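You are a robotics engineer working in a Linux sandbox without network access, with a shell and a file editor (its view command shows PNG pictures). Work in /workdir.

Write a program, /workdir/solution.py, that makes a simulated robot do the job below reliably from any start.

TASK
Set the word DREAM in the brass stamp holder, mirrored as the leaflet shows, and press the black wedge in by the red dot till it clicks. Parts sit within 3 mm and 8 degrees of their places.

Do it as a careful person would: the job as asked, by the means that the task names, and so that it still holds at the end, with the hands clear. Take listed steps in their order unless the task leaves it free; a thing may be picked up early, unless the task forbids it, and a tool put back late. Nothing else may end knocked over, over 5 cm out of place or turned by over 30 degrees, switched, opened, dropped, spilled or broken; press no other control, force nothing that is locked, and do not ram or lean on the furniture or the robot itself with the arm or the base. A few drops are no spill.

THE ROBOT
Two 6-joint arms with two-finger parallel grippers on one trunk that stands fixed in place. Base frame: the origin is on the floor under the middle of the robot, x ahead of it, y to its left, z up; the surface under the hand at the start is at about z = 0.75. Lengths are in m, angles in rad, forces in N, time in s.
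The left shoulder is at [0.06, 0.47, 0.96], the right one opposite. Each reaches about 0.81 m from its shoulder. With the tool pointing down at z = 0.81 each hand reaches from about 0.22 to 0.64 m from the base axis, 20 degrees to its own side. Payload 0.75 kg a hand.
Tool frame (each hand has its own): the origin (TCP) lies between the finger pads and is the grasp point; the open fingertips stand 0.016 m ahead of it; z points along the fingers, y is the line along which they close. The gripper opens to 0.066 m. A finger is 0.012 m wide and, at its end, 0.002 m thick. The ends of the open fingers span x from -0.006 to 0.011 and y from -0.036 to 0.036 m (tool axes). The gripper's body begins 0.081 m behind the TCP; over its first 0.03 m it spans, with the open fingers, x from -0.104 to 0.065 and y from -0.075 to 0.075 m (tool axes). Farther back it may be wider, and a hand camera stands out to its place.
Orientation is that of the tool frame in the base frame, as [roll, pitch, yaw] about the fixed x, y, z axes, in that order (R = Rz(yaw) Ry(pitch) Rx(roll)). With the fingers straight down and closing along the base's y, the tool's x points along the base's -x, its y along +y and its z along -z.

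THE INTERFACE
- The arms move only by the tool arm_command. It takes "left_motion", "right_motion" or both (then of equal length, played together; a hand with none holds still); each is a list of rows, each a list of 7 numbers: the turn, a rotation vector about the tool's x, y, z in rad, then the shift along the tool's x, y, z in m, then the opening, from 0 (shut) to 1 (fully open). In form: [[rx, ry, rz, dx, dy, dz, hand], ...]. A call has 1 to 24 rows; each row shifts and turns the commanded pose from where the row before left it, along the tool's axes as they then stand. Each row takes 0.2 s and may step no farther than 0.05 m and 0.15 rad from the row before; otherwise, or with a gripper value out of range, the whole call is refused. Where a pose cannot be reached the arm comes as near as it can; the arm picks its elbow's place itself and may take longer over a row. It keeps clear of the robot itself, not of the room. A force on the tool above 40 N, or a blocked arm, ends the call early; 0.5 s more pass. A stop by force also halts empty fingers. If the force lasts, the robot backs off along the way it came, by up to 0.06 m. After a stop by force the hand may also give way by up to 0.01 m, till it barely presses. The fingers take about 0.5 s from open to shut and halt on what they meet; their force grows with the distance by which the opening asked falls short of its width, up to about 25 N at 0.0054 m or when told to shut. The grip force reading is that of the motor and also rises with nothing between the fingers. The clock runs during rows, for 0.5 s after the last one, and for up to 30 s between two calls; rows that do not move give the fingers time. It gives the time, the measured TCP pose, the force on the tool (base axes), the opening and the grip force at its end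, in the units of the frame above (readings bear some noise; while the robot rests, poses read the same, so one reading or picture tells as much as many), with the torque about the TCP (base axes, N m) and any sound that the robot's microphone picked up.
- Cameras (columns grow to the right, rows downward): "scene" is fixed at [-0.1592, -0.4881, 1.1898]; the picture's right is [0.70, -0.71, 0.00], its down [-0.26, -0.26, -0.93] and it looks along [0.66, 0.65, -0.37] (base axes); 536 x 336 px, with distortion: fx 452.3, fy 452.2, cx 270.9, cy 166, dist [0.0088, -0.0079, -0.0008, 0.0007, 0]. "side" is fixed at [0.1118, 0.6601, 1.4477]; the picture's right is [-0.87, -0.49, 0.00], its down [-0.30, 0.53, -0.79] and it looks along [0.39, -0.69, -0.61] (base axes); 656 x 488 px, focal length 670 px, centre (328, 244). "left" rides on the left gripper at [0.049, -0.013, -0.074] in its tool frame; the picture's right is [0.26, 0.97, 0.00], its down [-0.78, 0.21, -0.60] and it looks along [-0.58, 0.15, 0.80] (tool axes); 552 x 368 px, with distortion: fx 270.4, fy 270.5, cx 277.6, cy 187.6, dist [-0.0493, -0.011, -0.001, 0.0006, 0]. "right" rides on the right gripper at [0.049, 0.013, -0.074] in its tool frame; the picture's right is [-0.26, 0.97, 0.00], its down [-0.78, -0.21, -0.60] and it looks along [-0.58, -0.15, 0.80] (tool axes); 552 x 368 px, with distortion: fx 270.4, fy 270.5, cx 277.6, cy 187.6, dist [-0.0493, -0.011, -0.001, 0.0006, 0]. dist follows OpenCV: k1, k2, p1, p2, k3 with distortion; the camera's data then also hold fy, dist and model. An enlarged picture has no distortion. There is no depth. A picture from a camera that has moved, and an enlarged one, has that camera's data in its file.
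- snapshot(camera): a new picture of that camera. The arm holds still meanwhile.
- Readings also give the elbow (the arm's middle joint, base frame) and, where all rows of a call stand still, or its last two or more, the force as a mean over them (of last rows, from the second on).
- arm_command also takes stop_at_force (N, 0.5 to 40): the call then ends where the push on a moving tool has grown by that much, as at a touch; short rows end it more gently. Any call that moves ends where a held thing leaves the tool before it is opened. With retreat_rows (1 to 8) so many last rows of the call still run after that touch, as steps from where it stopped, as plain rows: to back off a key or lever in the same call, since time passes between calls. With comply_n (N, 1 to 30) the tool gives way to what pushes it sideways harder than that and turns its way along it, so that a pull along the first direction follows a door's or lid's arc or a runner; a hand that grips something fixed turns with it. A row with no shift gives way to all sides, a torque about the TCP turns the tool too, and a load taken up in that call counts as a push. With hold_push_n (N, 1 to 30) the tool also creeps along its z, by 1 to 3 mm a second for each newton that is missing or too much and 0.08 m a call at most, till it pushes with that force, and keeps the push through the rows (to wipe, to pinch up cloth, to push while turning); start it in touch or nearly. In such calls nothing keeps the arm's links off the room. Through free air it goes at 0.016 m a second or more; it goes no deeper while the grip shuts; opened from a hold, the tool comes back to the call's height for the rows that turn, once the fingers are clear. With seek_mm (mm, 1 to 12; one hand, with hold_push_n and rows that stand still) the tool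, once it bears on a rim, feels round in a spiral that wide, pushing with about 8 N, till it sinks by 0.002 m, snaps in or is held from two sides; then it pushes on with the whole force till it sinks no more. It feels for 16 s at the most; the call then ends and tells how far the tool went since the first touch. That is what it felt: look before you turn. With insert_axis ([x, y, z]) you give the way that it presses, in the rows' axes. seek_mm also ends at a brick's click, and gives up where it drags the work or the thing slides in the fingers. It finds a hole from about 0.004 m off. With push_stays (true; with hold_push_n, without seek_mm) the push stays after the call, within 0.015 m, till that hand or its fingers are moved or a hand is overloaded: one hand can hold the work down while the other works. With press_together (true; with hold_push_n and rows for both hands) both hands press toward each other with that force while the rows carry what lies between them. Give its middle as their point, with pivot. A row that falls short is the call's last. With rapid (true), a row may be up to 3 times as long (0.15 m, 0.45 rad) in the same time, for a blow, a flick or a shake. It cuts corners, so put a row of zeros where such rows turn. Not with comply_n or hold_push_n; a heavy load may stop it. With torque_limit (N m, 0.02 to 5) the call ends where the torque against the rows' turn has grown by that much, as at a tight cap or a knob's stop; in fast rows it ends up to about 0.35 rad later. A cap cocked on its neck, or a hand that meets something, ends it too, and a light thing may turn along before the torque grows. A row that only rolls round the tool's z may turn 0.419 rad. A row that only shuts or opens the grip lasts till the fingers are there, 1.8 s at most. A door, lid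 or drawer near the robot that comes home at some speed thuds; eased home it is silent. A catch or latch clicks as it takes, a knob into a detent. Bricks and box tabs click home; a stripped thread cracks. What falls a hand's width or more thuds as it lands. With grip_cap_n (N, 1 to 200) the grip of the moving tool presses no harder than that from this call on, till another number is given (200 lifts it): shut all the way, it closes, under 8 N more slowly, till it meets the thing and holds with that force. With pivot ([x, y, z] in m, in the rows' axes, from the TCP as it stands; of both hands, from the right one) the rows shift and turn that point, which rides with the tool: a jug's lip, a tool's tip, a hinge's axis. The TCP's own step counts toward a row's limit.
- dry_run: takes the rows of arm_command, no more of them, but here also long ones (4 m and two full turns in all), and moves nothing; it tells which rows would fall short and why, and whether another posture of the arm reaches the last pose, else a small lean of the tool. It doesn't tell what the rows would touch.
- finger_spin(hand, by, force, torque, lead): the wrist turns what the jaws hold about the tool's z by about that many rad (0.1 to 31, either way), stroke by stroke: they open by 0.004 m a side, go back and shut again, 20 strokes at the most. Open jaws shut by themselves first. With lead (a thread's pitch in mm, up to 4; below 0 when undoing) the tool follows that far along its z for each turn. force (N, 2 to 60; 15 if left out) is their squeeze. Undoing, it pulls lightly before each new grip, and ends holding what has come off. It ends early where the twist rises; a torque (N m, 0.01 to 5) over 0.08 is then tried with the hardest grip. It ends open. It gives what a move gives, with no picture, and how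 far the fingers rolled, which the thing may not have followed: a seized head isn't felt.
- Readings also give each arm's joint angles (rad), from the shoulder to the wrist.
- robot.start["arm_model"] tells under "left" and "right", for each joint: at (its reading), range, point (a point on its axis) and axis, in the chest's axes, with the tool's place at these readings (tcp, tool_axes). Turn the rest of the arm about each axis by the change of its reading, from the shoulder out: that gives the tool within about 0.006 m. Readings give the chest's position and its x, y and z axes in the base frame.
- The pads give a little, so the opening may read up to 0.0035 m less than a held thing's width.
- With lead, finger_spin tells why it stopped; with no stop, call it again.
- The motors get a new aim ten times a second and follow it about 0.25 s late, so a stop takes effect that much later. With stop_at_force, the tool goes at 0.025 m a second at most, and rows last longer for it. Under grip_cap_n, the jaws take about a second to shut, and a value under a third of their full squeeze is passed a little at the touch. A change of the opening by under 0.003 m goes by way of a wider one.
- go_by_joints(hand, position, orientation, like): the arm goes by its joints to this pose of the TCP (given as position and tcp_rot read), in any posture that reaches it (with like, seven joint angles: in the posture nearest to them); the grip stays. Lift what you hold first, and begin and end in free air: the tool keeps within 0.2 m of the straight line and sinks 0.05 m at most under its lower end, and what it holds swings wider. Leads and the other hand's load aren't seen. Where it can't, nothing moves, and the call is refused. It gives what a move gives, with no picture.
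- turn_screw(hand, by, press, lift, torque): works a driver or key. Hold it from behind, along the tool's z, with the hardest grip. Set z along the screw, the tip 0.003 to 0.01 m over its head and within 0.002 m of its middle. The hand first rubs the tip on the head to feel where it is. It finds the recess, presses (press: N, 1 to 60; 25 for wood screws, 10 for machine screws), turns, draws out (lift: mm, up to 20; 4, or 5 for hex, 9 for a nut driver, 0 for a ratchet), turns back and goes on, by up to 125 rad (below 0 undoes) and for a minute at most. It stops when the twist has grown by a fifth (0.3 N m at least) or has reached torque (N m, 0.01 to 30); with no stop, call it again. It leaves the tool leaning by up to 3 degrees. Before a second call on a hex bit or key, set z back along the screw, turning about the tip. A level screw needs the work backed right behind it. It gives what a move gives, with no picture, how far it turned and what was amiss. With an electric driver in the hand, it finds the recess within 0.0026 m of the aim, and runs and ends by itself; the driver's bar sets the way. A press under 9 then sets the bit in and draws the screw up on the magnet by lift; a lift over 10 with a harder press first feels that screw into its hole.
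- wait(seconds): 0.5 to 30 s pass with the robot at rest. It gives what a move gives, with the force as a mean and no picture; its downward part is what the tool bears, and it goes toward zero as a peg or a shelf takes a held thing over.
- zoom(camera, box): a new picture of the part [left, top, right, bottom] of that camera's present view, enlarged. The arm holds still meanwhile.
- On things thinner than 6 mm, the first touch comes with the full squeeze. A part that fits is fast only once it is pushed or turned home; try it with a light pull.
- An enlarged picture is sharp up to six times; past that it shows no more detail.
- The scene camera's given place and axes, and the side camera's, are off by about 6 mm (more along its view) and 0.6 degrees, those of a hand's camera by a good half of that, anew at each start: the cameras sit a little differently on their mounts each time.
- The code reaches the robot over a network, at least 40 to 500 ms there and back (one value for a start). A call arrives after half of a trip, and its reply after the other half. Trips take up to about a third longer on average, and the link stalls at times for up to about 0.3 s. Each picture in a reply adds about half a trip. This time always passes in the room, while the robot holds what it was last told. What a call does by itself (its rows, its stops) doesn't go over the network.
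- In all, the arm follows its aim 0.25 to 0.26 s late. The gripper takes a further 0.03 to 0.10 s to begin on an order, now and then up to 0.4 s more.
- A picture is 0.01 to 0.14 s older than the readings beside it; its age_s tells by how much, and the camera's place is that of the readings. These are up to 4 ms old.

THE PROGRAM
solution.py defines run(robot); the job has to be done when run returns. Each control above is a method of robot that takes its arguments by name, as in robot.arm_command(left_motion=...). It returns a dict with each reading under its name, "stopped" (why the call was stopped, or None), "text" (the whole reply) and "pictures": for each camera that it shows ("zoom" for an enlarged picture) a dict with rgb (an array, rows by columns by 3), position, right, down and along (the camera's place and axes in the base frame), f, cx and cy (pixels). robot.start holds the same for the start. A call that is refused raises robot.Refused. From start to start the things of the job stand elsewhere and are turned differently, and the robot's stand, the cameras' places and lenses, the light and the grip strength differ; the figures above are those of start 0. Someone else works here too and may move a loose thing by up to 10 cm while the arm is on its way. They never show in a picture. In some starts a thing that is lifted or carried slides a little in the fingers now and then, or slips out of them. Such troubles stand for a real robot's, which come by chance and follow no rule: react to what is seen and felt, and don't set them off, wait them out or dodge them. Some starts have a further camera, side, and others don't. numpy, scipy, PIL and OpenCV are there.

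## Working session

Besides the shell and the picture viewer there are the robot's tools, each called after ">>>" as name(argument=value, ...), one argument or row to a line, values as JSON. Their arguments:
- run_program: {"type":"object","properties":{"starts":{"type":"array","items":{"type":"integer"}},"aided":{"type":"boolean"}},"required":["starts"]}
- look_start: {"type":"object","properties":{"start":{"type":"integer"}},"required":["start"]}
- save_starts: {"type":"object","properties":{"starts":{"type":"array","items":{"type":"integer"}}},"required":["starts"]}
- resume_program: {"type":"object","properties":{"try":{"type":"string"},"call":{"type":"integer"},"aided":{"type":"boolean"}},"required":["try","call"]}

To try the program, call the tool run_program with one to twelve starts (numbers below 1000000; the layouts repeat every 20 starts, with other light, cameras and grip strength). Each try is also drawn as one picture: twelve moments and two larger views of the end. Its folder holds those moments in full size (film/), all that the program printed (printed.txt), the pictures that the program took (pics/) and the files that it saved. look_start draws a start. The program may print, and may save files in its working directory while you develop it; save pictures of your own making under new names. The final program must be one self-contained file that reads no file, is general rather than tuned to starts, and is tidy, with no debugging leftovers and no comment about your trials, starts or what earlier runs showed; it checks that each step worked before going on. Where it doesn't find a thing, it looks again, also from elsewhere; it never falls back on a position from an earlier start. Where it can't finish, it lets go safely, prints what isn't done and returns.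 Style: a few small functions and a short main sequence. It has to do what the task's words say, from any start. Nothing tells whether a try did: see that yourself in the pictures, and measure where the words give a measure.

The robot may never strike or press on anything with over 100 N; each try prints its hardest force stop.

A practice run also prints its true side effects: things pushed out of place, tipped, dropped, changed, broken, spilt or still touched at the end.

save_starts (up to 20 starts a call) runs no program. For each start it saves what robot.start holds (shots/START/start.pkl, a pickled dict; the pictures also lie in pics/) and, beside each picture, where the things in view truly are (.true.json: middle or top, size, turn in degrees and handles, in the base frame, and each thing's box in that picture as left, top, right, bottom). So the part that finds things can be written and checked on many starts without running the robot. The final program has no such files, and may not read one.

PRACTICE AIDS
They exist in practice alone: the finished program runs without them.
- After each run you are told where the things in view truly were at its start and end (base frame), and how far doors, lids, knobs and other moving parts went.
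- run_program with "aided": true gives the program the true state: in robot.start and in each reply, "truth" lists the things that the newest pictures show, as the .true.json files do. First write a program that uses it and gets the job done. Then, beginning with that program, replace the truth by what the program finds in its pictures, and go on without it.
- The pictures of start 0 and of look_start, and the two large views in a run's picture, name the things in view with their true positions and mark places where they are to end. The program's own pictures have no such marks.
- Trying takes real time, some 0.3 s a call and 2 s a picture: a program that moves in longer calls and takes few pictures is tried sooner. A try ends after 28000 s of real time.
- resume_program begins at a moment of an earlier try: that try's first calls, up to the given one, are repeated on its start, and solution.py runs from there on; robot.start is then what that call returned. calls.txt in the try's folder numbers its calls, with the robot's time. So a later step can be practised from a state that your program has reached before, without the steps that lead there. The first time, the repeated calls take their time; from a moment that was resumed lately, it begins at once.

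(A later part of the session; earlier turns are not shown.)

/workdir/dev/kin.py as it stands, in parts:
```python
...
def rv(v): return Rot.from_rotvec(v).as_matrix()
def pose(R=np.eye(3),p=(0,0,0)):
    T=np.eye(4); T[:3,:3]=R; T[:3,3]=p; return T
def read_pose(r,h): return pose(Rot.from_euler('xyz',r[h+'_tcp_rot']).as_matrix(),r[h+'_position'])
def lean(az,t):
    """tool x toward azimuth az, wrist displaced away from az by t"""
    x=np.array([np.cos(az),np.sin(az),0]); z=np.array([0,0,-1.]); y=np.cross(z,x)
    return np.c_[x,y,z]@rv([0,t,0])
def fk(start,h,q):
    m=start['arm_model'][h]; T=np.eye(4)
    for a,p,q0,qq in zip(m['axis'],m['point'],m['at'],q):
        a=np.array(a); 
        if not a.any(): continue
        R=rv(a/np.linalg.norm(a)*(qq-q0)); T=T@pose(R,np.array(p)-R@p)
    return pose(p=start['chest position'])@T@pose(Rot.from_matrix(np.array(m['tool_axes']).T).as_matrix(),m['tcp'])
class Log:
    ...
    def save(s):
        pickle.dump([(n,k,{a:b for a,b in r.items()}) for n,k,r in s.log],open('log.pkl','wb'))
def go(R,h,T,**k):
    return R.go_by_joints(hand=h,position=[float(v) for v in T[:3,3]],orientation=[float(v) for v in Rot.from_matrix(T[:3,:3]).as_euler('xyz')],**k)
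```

View /workdir/view/a.png

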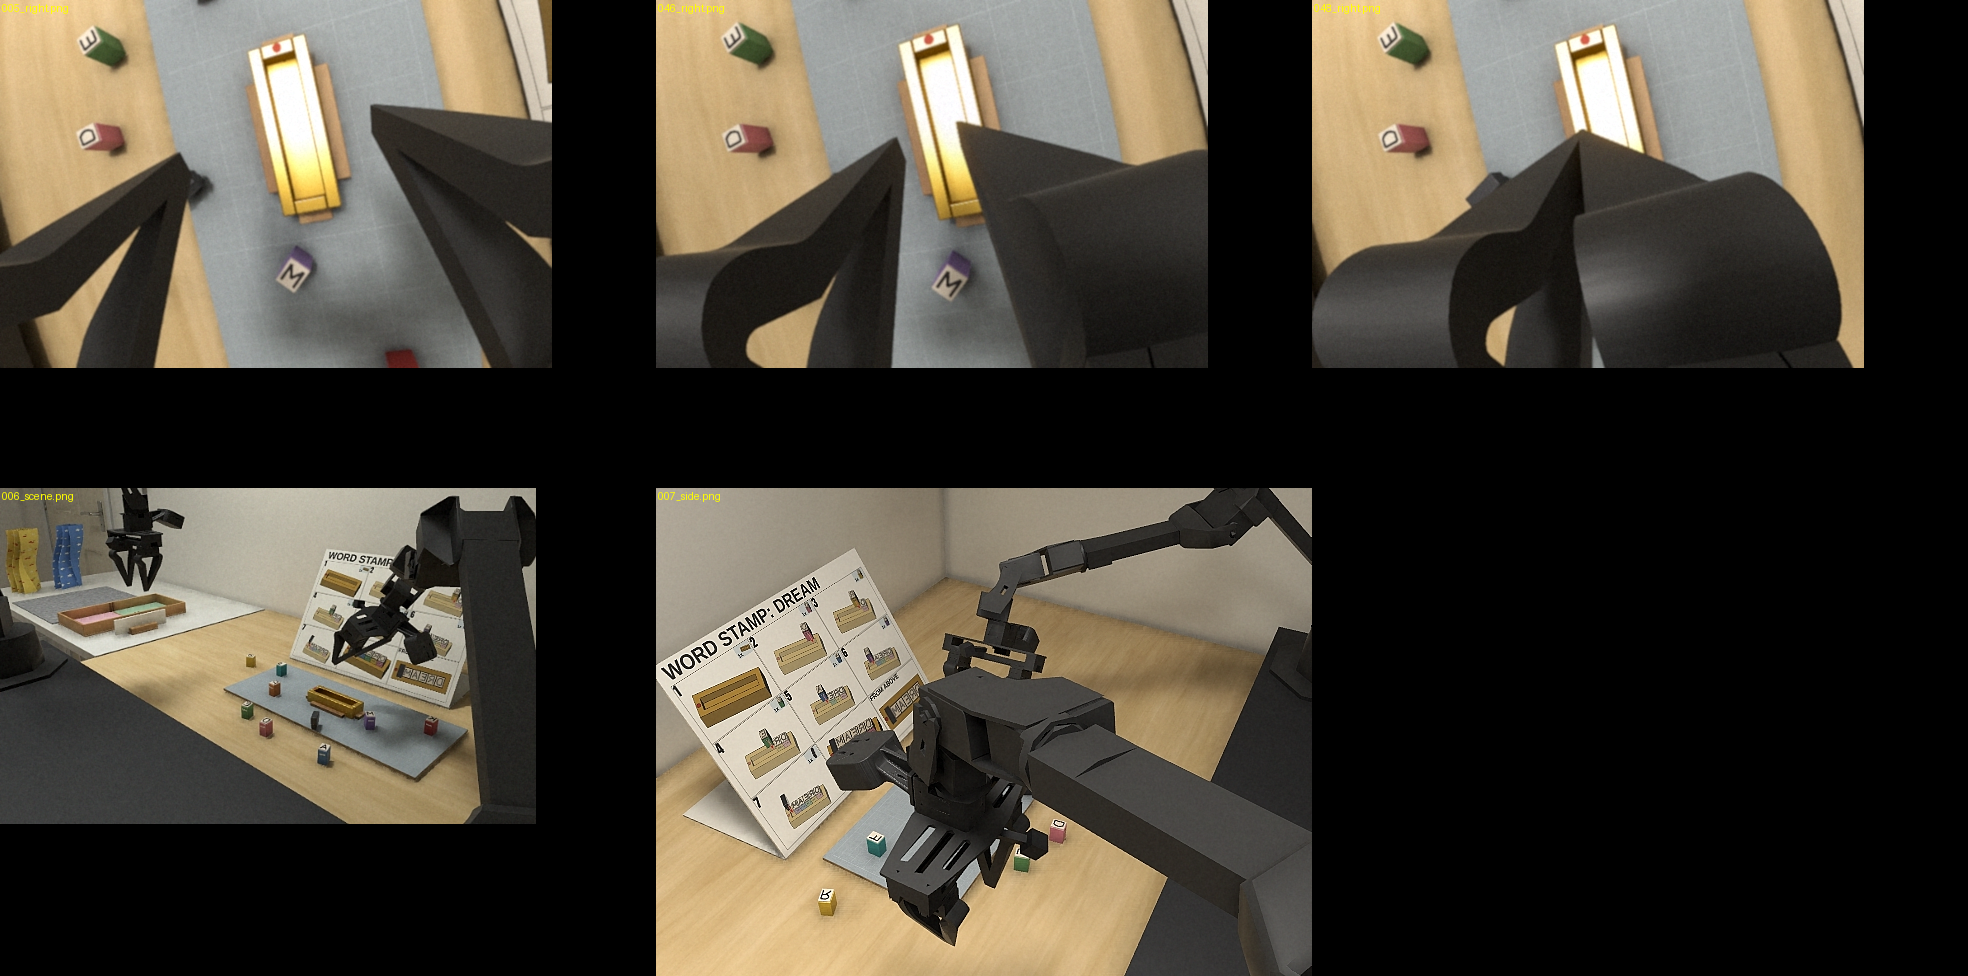

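```bash
cd /workdir; cat >> dev/kin.py <<'E'
def ikn(start,h,T,q0):
    from scipy.optimize import least_squares
    idx=[0,1,3,4,5,6]
    def f(x):
        q=np.zeros(7); q[idx]=x; F=fk(start,h,q)
        return np.r_[F[:3,3]-T[:3,3],0.2*Rot.from_matrix(F[:3,:3].T@T[:3,:3]).as_rotvec()]
    s=least_squares(f,np.array(q0)[idx]); q=np.zeros(7); q[idx]=s.x; return q
E
cat > dev/an1.py <<'E'
from kin import *
np.set_printoptions(suppress=True,linewidth=200)
L=pickle.load(open('/workdir/runs/003_start0/log.pkl','rb'))
st=L[0][2]
T=pose(lean(np.pi/2,np.radians(30)),[0.505,-0.03,0.88])
idx=[0,1,3,4,5,6]
for n,k,r in L[2:]:
    if 'right_position' not in r: continue
    if n=='arm_command': T=T@pose(p=k['right_motion'][0][3:6])
    q=np.array(r['right_joint angles']); qc=ikn(st,'right',T,q)
    qr=ikn(st,'right',read_pose(r,'right'),q)
    print(np.round(qc[idx]*1000).astype(int),np.round(q[idx]*1000).astype(int),np.round((q-qc)[idx]*1000).astype(int),np.round((fk(st,'right',q)[:3,3]-r['right_position'])*1000,1))
print(L[4][2]['truth'][:2] , L[4][2].keys())
E
cd dev; python3 an1.py
```

```text
[ 652  857  910  467 1085 2062] [ 654  871  920  457 1096 2058] [  2  14  10 -10  11  -4] [0.2 0.1 0.1]
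[ 652  857  910  467 1085 2062] [ 654  873  916  459 1096 2058] [ 2 16  6 -8 11 -4] [-0.2  0.3 -0. ]
[ 652  857  910  467 1085 2062] [ 653  874  916  459 1096 2058] [ 1 17  6 -8 11 -4] [-0.1 -0.3 -0.6]
[ 655  861  899  464 1090 2068] [ 653  874  915  459 1096 2061] [-2 13 16 -5  6 -7] [-0.  -0.3 -0.4]
[ 657  865  887  462 1096 2074] [ 653  878  899  459 1103 2070] [-4 13 12 -3  7 -4] [ 0.2 -0.3 -0.2]
[ 660  870  875  460 1101 2080] [ 654  888  880  456 1112 2077] [-6 18  5 -4 11 -3] [-0.1 -0.  -0.6]
[ 662  874  863  457 1107 2087] [ 658  890  869  454 1117 2084] [-4 16  6 -3 10 -3] [-0.3  0.5  0.6]
[ 665  879  851  455 1113 2093] [ 661  894  862  452 1119 2091] [-4 15 11 -3  6 -2] [ 0.6 -0.2 -1. ]
[ 662  874  863  457 1107 2087] [ 661  897  855  452 1119 2091] [-1 23 -8 -5 12  4] [ 0.6 -0.1  0.2]
[ 660  870  875  460 1101 2080] [ 661  897  864  452 1115 2087] [  1  27 -11  -8  14   7] [ 0.4 -0.5 -0.6]
[ 657  865  887  462 1096 2074] [ 661  897  880  454 1108 2080] [ 4 32 -7 -8 12  6] [ 0.5 -0.3 -0.8]
[ 655  861  899  464 1090 2068] [ 661  895  892  456 1101 2075] [ 6 34 -7 -8 11  7] [ 0.3 -0.3  0.2]
[ 652  857  910  467 1085 2062] [ 658  895  897  457 1098 2070] [  6  38 -13 -10  13   8] [ 0.4 -0.2  0.1]
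[ 650  865  896  466 1092 2064] [ 656  895  897  459 1101 2070] [ 6 30  1 -7  9  6] [0.1 0.2 0.7]
[ 648  873  880  464 1100 2065] [ 654  895  894  459 1105 2070] [ 6 22 14 -5  5  5] [0.3 0.  0.4]
[ 646  881  865  463 1107 2067] [ 651  895  876  459 1114 2070] [ 5 14 11 -4  7  3] [ 0.2 -0.3  0.3]
[ 644  889  848  462 1115 2069] [ 649  904  857  459 1122 2070] [ 5 15  9 -3  7  1] [-0.3  0.4  0.4]
[ 642  898  832  461 1123 2070] [ 648  909  848  459 1126 2070] [ 6 11 16 -2  3  0] [0.1 0.4 0.3]
[ 644  889  848  462 1115 2069] [ 648  911  845  457 1126 2070] [ 4 22 -3 -5 11  1] [-0.4 -0.  -0. ]
[ 646  881  865  463 1107 2067] [ 648  911  859  457 1115 2070] [ 2 30 -6 -6  8  3] [-0.1  0.  -0.1]
[ 648  873  880  464 1100 2065] [ 648  911  873  457 1107 2070] [ 0 38 -7 -7  7  5] [-0.2  0.2  0. ]
[ 650  865  896  466 1092 2064] [ 648  909  892  459 1098 2070] [-2 44 -4 -7  6  6] [-0.1  0.3  0.1]
[ 652  857  910  467 1085 2062] [ 648  899  909  461 1089 2068] [-4 42 -1 -6  4  6] [0.  0.4 0. ]
[ 654  861  907  467 1083 2063] [ 649  899  909  461 1087 2068] [-5 38  2 -6  4  5] [0.  0.5 0.1]
[ 655  866  904  467 1081 2063] [ 649  899  911  461 1086 2068] [-6 33  7 -6  5  5] [-0.2 -0.3 -0.8]
[ 657  871  901  467 1079 2064] [ 651  899  909  461 1086 2068] [-6 28  8 -6  7  4] [-0.3  0.3 -0.5]
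[ 658  876  898  467 1077 2064] [ 653  899  906  461 1086 2068] [-5 23  8 -6  9  4] [-0.9  0.4 -0.7]
[ 659  880  895  467 1075 2065] [ 654  899  904  461 1082 2068] [-5 19  9 -6  7  3] [-0.1  0.3 -0.4]
[ 658  876  898  467 1077 2064] [ 654  899  904  461 1082 2068] [-4 23  6 -6  5  4] [ 0.1 -0.2 -0.6]
[ 657  871  901  467 1079 2064] [ 654  899  904  461 1082 2068] [-3 28  3 -6  3  4] [ 0.3 -0.1 -0.3]
[ 655  866  904  467 1081 2063] [ 654  899  904  461 1084 2068] [-1 33  0 -6  3  5] [ 0.2 -0.1 -0.4]
[ 654  861  907  467 1083 2063] [ 654  897  904  461 1087 2068] [ 0 36 -3 -6  4  5] [0.4 0.  0.6]
[ 652  857  910  467 1085 2062] [ 654  897  911  461 1087 2068] [ 2 40  1 -6  2  6] [ 0.2 -0.3  0.3]
[ 652  857  910  467 1085 2062] [ 654  897  911  463 1087 2068] [ 2 40  1 -4  2  6] [ 0.2 -0.   0.3]
[ 652  857  910  467 1085 2062] [ 654  895  913  463 1087 2068] [ 2 38  3 -4  2  6] [ 0.1 -0.1  0.6]
[{'name': 'pink letter block', 'centre': [0.344, 0.025, 0.765], 'size': [0.016, 0.02, 0.03], 'yaw': -82.0, 'tilt': 0, 'foot_top_z': [0.75, 0.78]}, {'name': 'yellow letter block', 'centre': [0.545, 0.279, 0.765], 'size': [0.016, 0.02, 0.03], 'yaw': 24.0, 'tilt': 0, 'foot_top_z': [0.75, 0.78]}] dict_keys(['stopped', 'text', 'taken', 'truth', 'pictures'])
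```

```bash
cd /workdir; cat >> dev/kin.py <<'E'
L1,L2,L3=0.30594,0.3,0.19974
SH={'left':np.array([0.06,0.47,0.96]),'right':np.array([0.06,-0.47,0.96])}
C=np.array([[0,0,1.],[0,1,0],[-1,0,0]])
X,Y,Z=np.eye(3)
def afk(h,q):
    R=rv(Z*q[0])@rv(Y*(q[1]-np.arctan(5))); p=SH[h]+L1*R[:,0]
    R=R@rv(Y*(q[2]-np.arctan(.2))); p=p+L2*R[:,0]
    R=R@rv(X*q[3])@rv(Y*q[4])@rv(X*q[5])
    return pose(R@C,p+L3*R[:,0])
def aik(h,T):
    d=T[:3,3]-L3*T[:3,2]-SH[h]; r=np.hypot(d[0],d[1]); az=np.arctan2(d[1],d[0])
    c=(d@d-L1**2-L2**2)/(2*L1*L2)
    if c>1: return None
    b=np.arccos(c); e1=np.arctan2(d[2],r)+np.arctan2(L2*np.sin(b),L1+L2*np.cos(b))
    M=(rv(Z*az)@rv(Y*(b-e1))).T@T[:3,:3]@C.T
    return np.array([az,np.arctan(5)-e1,b+np.arctan(.2),np.arctan2(M[1,0],-M[2,0]),np.arccos(M[0,0]),np.arctan2(M[0,1],M[0,2])])
def qread(r,h):
    q=np.array(r[h+'_joint angles'])[[0,1,3,4,5,6]]
    return q*([1]*6 if h=='right' else [-1,1,1,-1,1,-1])
class Arm:
    def __init__(s,R,h): s.R=R; s.h=h; s.u=None; s.g=1.0
    def jump(s,T):
        s.u=aik(s.h,T); q=s.u*([1]*6 if s.h=='right' else [-1,1,1,-1,1,-1])
        s.r=go(s.R,s.h,T,like=[float(v) for v in np.insert(q,2,0)]); return s.r
    def play(s,us,**k):
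        rows=[];T=afk(s.h,s.u)
        for u in us:
            N=afk(s.h,u); D=np.linalg.inv(T)@N; T=N
            rows.append([float(v) for v in np.r_[Rot.from_matrix(D[:3,:3]).as_rotvec(),D[:3,3],s.g]])
        for i in range(0,len(rows),24):
            s.r=s.R.arm_command(**{s.h+'_motion':rows[i:i+24]},**k)
            if s.r['stopped']: print('STOP',s.r['stopped'])
        s.u=np.array(us[-1]); return s.r
    def path(s,u):
        n=1
        while True:
            us=[s.u+(u-s.u)*(i/n) for i in range(n+1)]; Ts=[afk(s.h,v) for v in us]
            Ds=[np.linalg.inv(a)@b for a,b in zip(Ts,Ts[1:])]
            if all(np.linalg.norm(D[:3,3])<0.035 and Rot.from_matrix(D[:3,:3]).magnitude()<0.14 for D in Ds): return us[1:]
            n+=1
    def q(s): return aik(s.h,read_pose(s.r,s.h))
def project(p,P):
    d=np.array(P)-p['position']; z=d@p['along']
    return np.array([p['cx']+p['f']*(d@p['right'])/z,p['cy']+p['f']*(d@p['down'])/z])
E
cat > dev/exp2.py <<'E'
np.set_printoptions(suppress=True,linewidth=200)
def run(robot):
    R=Log(robot)
    try:
        for h,az,p in (('right',np.pi/2,[0.505,-0.03,0.89]),('left',-np.pi/2,[0.505,0.03,0.89])):
            o=Arm(R,'left' if h=='right' else 'right'); o.jump(pose(lean(np.pi,0),[0.3,0.45 if h=='right' else -0.45,1.0]))
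            A=Arm(R,h); A.jump(pose(lean(az,np.radians(30)),p)); u0=A.u.copy()
            def show(tag): print(tag,np.round((A.u-u0)*1000,1),np.round((A.q()-u0)*1000,1),np.round((A.q()-A.u)*1000,1),A.r[h+'_contact_force'],A.r[h+'_moment'])
            show('arr'); print(A.q(),qread(A.r,h))
            W=np.array([6,15,11,3,4,6])*1e-3
            for a in [0.5,1,1.5,2,2.5,3,2.5,2,1.5,1,.5,0,-.5,-1,-1.5,-2,-2.5,-3,-2,-1,0]:
                A.play([u0+a*W]); show('sweep')
            for hold in (1,2,3):
              for sg in (1,-1):
                A.play([u0+sg*3*W]*2); A.play([u0])
                amps=[1.5,-1.35,1.2,-1.05,.9,-.75,.6]
                A.play([u0+a*W for a in amps for _ in range(hold)]+[u0]); show('anneal %d %d'%(hold,sg))
            A.r=R.wait(seconds=5); show('wait')
    finally:
        R.save()
E
cat dev/kin.py dev/exp2.py > solution.py
```

```text
(no output)
```

>>> run_program(
  starts=[0,1],
  aided=true,
)

```text
start 0: the program ran to its end; ended at 129 s after 84 calls; force stops 0; side effects: none; picture: runs/004_start0/film.png
truly, at the start (base frame, m): pink letter block middle [0.344, 0.025, 0.765], turned -82.0 degrees; yellow letter block middle [0.545, 0.279, 0.765], turned 24.0 degrees; green letter block middle [0.363, 0.096, 0.765], turned -74.0 degrees; blue letter block middle [0.349, -0.106, 0.765], turned -71.0 degrees; purple letter block middle [0.484, -0.105, 0.773], turned -45.0 degrees; locking wedge middle [0.415, -0.032, 0.771], turned -61.0 degrees; orange letter block middle [0.46, 0.115, 0.773], turned -90.0 degrees; red letter block middle [0.545, -0.195, 0.773], turned -90.0 degrees; brass stamp holder middle [0.505, -0.01, 0.77], turned -90.0 degrees; lettering board middle [0.505, -0.01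, 0.757], turned -90.0 degrees; teal letter block middle [0.545, 0.175, 0.773], turned 90.0 degrees
truly, at the end (base frame, m): pink letter block middle [0.344, 0.025, 0.765], turned -82.0 degrees; yellow letter block middle [0.545, 0.279, 0.765], turned 24.0 degrees; green letter block middle [0.363, 0.096, 0.765], turned -74.0 degrees; blue letter block middle [0.349, -0.106, 0.765], turned -71.0 degrees; purple letter block middle [0.484, -0.105, 0.773], turned -45.0 degrees; locking wedge middle [0.415, -0.032, 0.771], turned -61.0 degrees; brass stamp holder middle [0.505, -0.01, 0.77], turned -90.0 degrees; lettering board middle [0.505, -0.01, 0.757], turned -90.0 degrees; orange letter block middle [0.46, 0.115, 0.773], turned -90.0 degrees; teal letter block middle [0.545, 0.175, 0.773], turned 90.0 degrees; stamp leaflet middle [0.753, 0.039, 0.883], turned -87.0 degrees; red letter block middle [0.545, -0.195, 0.773], turned -90.0 degrees
2, -0.02, -0.06]
sweep [3.  7.5 5.5 1.5 2.  3. ] [ 7.6 48.7 19.6  6.5  7.5  3.1] [ 4.6 41.2 14.1  5.   5.5  0.1] [0.8, -0.2, -1.7] [-0.02, 0.04, -0.03]
sweep [0. 0. 0. 0. 0. 0.] [ 6.2 42.4 11.5  5.2  7.1  0.9] [ 6.2 42.4 11.5  5.2  7.1  0.9] [0.1, 0.4, -1.9] [-0.01, -0.04, 0.01]
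sweep [-3.  -7.5 -5.5 -1.5 -2.  -3. ] [-0.2 32.4  6.6  6.6  3.1 -2. ] [ 2.8 39.9 12.1  8.1  5.1  1. ] [1.7, -1.1, -1.4] [-0.02, 0.08, -0.05]
sweep [ -6. -15. -11.  -3.  -4.  -6.] [-0.6 20.  10.2  1.1 -7.7 -1.2] [ 5.4 35.  21.2  4.1 -3.7  4.8] [2.6, -2.8, -1.9] [0.04, 0.02, 0.02]
sweep [ -9.  -22.5 -16.5  -4.5  -6.   -9. ] [-3.4 17.6  3.7 -0.8 -3.9 -5.3] [ 5.6 40.1 20.2  3.7  2.1  3.7] [0.5, 0.2, -2.3] [-0.03, -0.04, -0.02]
sweep [-12. -30. -22.  -6.  -8. -12.] [ -7.2  12.7  -9.7  -1.   -1.  -10.5] [ 4.8 42.7 12.3  5.   7.   1.5] [-0.2, 0.4, -1.4] [0.03, -0.03, 0.0]
sweep [-15.  -37.5 -27.5  -7.5 -10.  -15. ] [ -8.9   5.2 -13.7  -4.4  -3.6 -10.7] [ 6.1 42.7 13.8  3.1  6.4  4.3] [-0.1, 0.0, -2.2] [0.01, -0.05, -0.01]
sweep [-18. -45. -33.  -9. -12. -18.] [-13.2  -1.6 -23.1  -3.4  -5.1 -18.7] [ 4.8 43.4  9.9  5.6  6.9 -0.7] [2.3, -1.8, -2.0] [0.04, 0.01, -0.03]
sweep [-12. -30. -22.  -6.  -8. -12.] [-13.1  -3.6  -2.7  -5.1 -15.5  -8.8] [-1.1 26.4 19.3  0.9 -7.5  3.2] [2.7, -2.5, -0.4] [-0.02, -0.03, 0.03]
sweep [ -6. -15. -11.  -3.  -4.  -6.] [-10.6  -4.    1.    0.   -9.4  -4.1] [-4.6 11.  12.   3.  -5.4  1.9] [1.2, -0.8, 1.5] [0.04, 0.06, -0.01]
sweep [0. 0. 0. 0. 0. 0.] [-3.3  6.9  6.5  0.5  0.1  0.5] [-3.3  6.9  6.5  0.5  0.1  0.5] [0.1, -1.6, 1.6] [0.02, 0.07, 0.05]
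anneal 1 1 [0. 0. 0. 0. 0. 0.] [ 4.2 27.3 24.6  2.8 -1.   0.5] [ 4.2 27.3 24.6  2.8 -1.   0.5] [2.1, -1.0, -1.4] [0.02, 0.03, -0.02]
anneal 1 -1 [0. 0. 0. 0. 0. 0.] [-3.3 17.7 19.   4.4  1.6 -0.1] [-3.3 17.7 19.   4.4  1.6 -0.1] [-2.4, 2.6, 0.0] [0.0, 0.01, -0.04]
anneal 2 1 [0. 0. 0. 0. 0. 0.] [ 1.7 19.9 25.8  0.7  2.7  8.5] [ 1.7 19.9 25.8  0.7  2.7  8.5] [-2.5, 1.5, -1.3] [-0.01, -0.04, -0.04]
anneal 2 -1 [0. 0. 0. 0. 0. 0.] [-0.4 23.5 14.1  6.7  3.   0.7] [-0.4 23.5 14.1  6.7  3.   0.7] [-3.3, 2.6, -0.7] [-0.01, -0.07, 0.0]
anneal 3 1 [0. 0. 0. 0. 0. 0.] [ 2.3 21.7  8.2  7.5 11.4  0.7] [ 2.3 21.7  8.2  7.5 11.4  0.7] [-2.9, 2.0, -0.1] [-0.05, -0.01, -0.02]
anneal 3 -1 [0. 0. 0. 0. 0. 0.] [ 2.2 20.4  9.1  4.7  9.9 -2.7] [ 2.2 20.4  9.1  4.7  9.9 -2.7] [-4.0, 2.7, 0.1] [-0.02, -0.02, -0.03]
wait [0. 0. 0. 0. 0. 0.] [ 2.1 20.6  6.6  3.9 10.1 -1.6] [ 2.1 20.6  6.6  3.9 10.1 -1.6] [-2.1, 3.5, -0.7] [-0.03, 0.0, -0.03]

start 1: the program ran to its end; ended at 128 s after 84 calls; force stops 0; side effects: none; picture: runs/004_start1/film.png
truly, at the start (base frame, m): pink letter block middle [0.452, -0.026, 0.773], turned 125.0 degrees; yellow letter block middle [0.562, 0.154, 0.765], turned -168.0 degrees; green letter block middle [0.437, -0.276, 0.773], turned -156.0 degrees; blue letter block middle [0.44, -0.134, 0.773], turned -35.0 degrees; purple letter block middle [0.539, 0.01, 0.773], turned -175.0 degrees; locking wedge middle [0.327, -0.206, 0.763], turned -148.0 degrees; brass stamp holder middle [0.505, -0.11, 0.77], turned -90.0 degrees; orange letter block middle [0.46, 0.015, 0.773], turned -90.0 degrees; lettering board middle [0.505, -0.11, 0.757], turned -90.0 degrees; red letter block middle [0.545, -0.295, 0.773], turned -90.0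 degrees; teal letter block middle [0.545, 0.075, 0.773], turned 90.0 degrees; stamp leaflet middle [0.74, -0.174, 0.883], turned -85.0 degrees
truly, at the end (base frame, m): pink letter block middle [0.452, -0.026, 0.773], turned 125.0 degrees; yellow letter block middle [0.562, 0.154, 0.765], turned -168.0 degrees; green letter block middle [0.437, -0.276, 0.773], turned -156.0 degrees; blue letter block middle [0.44, -0.134, 0.773], turned -35.0 degrees; purple letter block middle [0.539, 0.01, 0.773], turned -175.0 degrees; locking wedge middle [0.327, -0.206, 0.763], turned -148.0 degrees; orange letter block middle [0.46, 0.015, 0.773], turned -90.0 degrees; teal letter block middle [0.545, 0.075, 0.773], turned 90.0 degrees; brass stamp holder middle [0.505, -0.11, 0.77], turned -90.0 degrees; lettering board middle [0.505, -0.11, 0.757], turned -90.0 degrees; stamp leaflet middle [0.74, -0.174, 0.883], turned -85.0 degrees; red letter block middle [0.545, -0.295, 0.773], turned -90.0 degrees
.8, -1.9] [0.02, -0.05, -0.01]
sweep [3.  7.5 5.5 1.5 2.  3. ] [ 9.7 48.6 20.1  5.2  9.7  9.2] [ 6.7 41.1 14.6  3.7  7.7  6.2] [0.7, -0.4, -2.2] [0.02, 0.01, -0.06]
sweep [0. 0. 0. 0. 0. 0.] [ 4.  37.1 14.6  4.8  2.6  3.7] [ 4.  37.1 14.6  4.8  2.6  3.7] [3.0, -1.8, -1.5] [0.02, 0.05, -0.07]
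sweep [-3.  -7.5 -5.5 -1.5 -2.  -3. ] [ 3.9 30.   9.7 -0.8  1.8  2.7] [ 6.9 37.5 15.2  0.7  3.8  5.7] [2.3, -2.6, -1.4] [0.05, 0.0, -0.01]
sweep [ -6. -15. -11.  -3.  -4.  -6.] [ 0.6 25.3  4.7  0.5  1.5 -6.2] [ 6.6 40.3 15.7  3.5  5.5 -0.2] [-0.7, 0.9, -1.2] [-0.01, -0.1, -0.01]
sweep [ -9.  -22.5 -16.5  -4.5  -6.   -9. ] [-3.6 13.3 -1.   0.8 -5.3 -8.1] [ 5.4 35.8 15.5  5.3  0.7  0.9] [3.0, -2.2, -1.3] [-0.01, -0.05, -0.01]
sweep [-12. -30. -22.  -6.  -8. -12.] [ -5.8   8.4   1.4  -2.7 -11.  -12.7] [ 6.2 38.4 23.4  3.3 -3.  -0.7] [1.5, -1.3, -1.8] [0.05, 0.02, -0.04]
sweep [-15.  -37.5 -27.5  -7.5 -10.  -15. ] [ -8.2   3.5  -9.1  -2.5  -6.  -14.1] [ 6.8 41.  18.4  5.   4.   0.9] [0.3, -0.2, -1.4] [0.01, -0.03, 0.0]
sweep [-18. -45. -33.  -9. -12. -18.] [-12.   -8.7 -18.7  -5.3 -16.9 -14.7] [ 6.  36.3 14.3  3.7 -4.9  3.3] [5.7, -2.7, -1.1] [0.07, 0.01, -0.01]
sweep [-12. -30. -22.  -6.  -8. -12.] [-12.4 -10.9 -16.1  -4.9  -8.  -15. ] [-0.4 19.1  5.9  1.1 -0.  -3. ] [-0.8, -0.3, 1.2] [0.02, 0.05, 0.02]
sweep [ -6. -15. -11.  -3.  -4.  -6.] [-12.2  -7.2  -5.4   1.   -7.  -13.3] [-6.2  7.8  5.6  4.  -3.  -7.3] [0.7, -0.2, 0.9] [0.01, 0.09, 0.04]
sweep [0. 0. 0. 0. 0. 0.] [-5.6  7.3  9.7  2.2 -3.2 -2.5] [-5.6  7.3  9.7  2.2 -3.2 -2.5] [-0.7, 0.9, 1.1] [-0.05, 0.0, 0.02]
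anneal 1 1 [0. 0. 0. 0. 0. 0.] [ 1.4 33.6 14.4  3.5 -1.5 -1.9] [ 1.4 33.6 14.4  3.5 -1.5 -1.9] [2.4, -1.3, 0.0] [-0.01, 0.04, -0.04]
anneal 1 -1 [0. 0. 0. 0. 0. 0.] [-2.3 24.2 12.3  4.6  3.5  0.5] [-2.3 24.2 12.3  4.6  3.5  0.5] [-2.5, 1.4, -0.6] [0.03, -0.02, -0.06]
anneal 2 1 [0. 0. 0. 0. 0. 0.] [ 0.3 27.2 14.7  8.4  2.7 -4. ] [ 0.3 27.2 14.7  8.4  2.7 -4. ] [-2.2, 1.9, -1.4] [-0.02, -0.1, -0.05]
anneal 2 -1 [0. 0. 0. 0. 0. 0.] [-2.4 23.9 14.9  2.3 -0.1 -0.2] [-2.4 23.9 14.9  2.3 -0.1 -0.2] [1.2, -1.5, -0.4] [0.08, 0.02, 0.01]
anneal 3 1 [0. 0. 0. 0. 0. 0.] [-0.4 27.7  1.1  6.4  3.7 -8.6] [-0.4 27.7  1.1  6.4  3.7 -8.6] [4.8, -3.2, 0.6] [0.07, 0.03, 0.0]
anneal 3 -1 [0. 0. 0. 0. 0. 0.] [ 2.  27.6  5.6  3.9  6.6 -2.8] [ 2.  27.6  5.6  3.9  6.6 -2.8] [0.1, 0.1, 0.1] [0.02, 0.05, -0.01]
wait [0. 0. 0. 0. 0. 0.] [ 2.  27.4  4.9  2.7  5.5 -2.6] [ 2.  27.4  4.9  2.7  5.5 -2.6] [2.4, -1.5, 0.6] [0.06, 0.06, 0.0]
```

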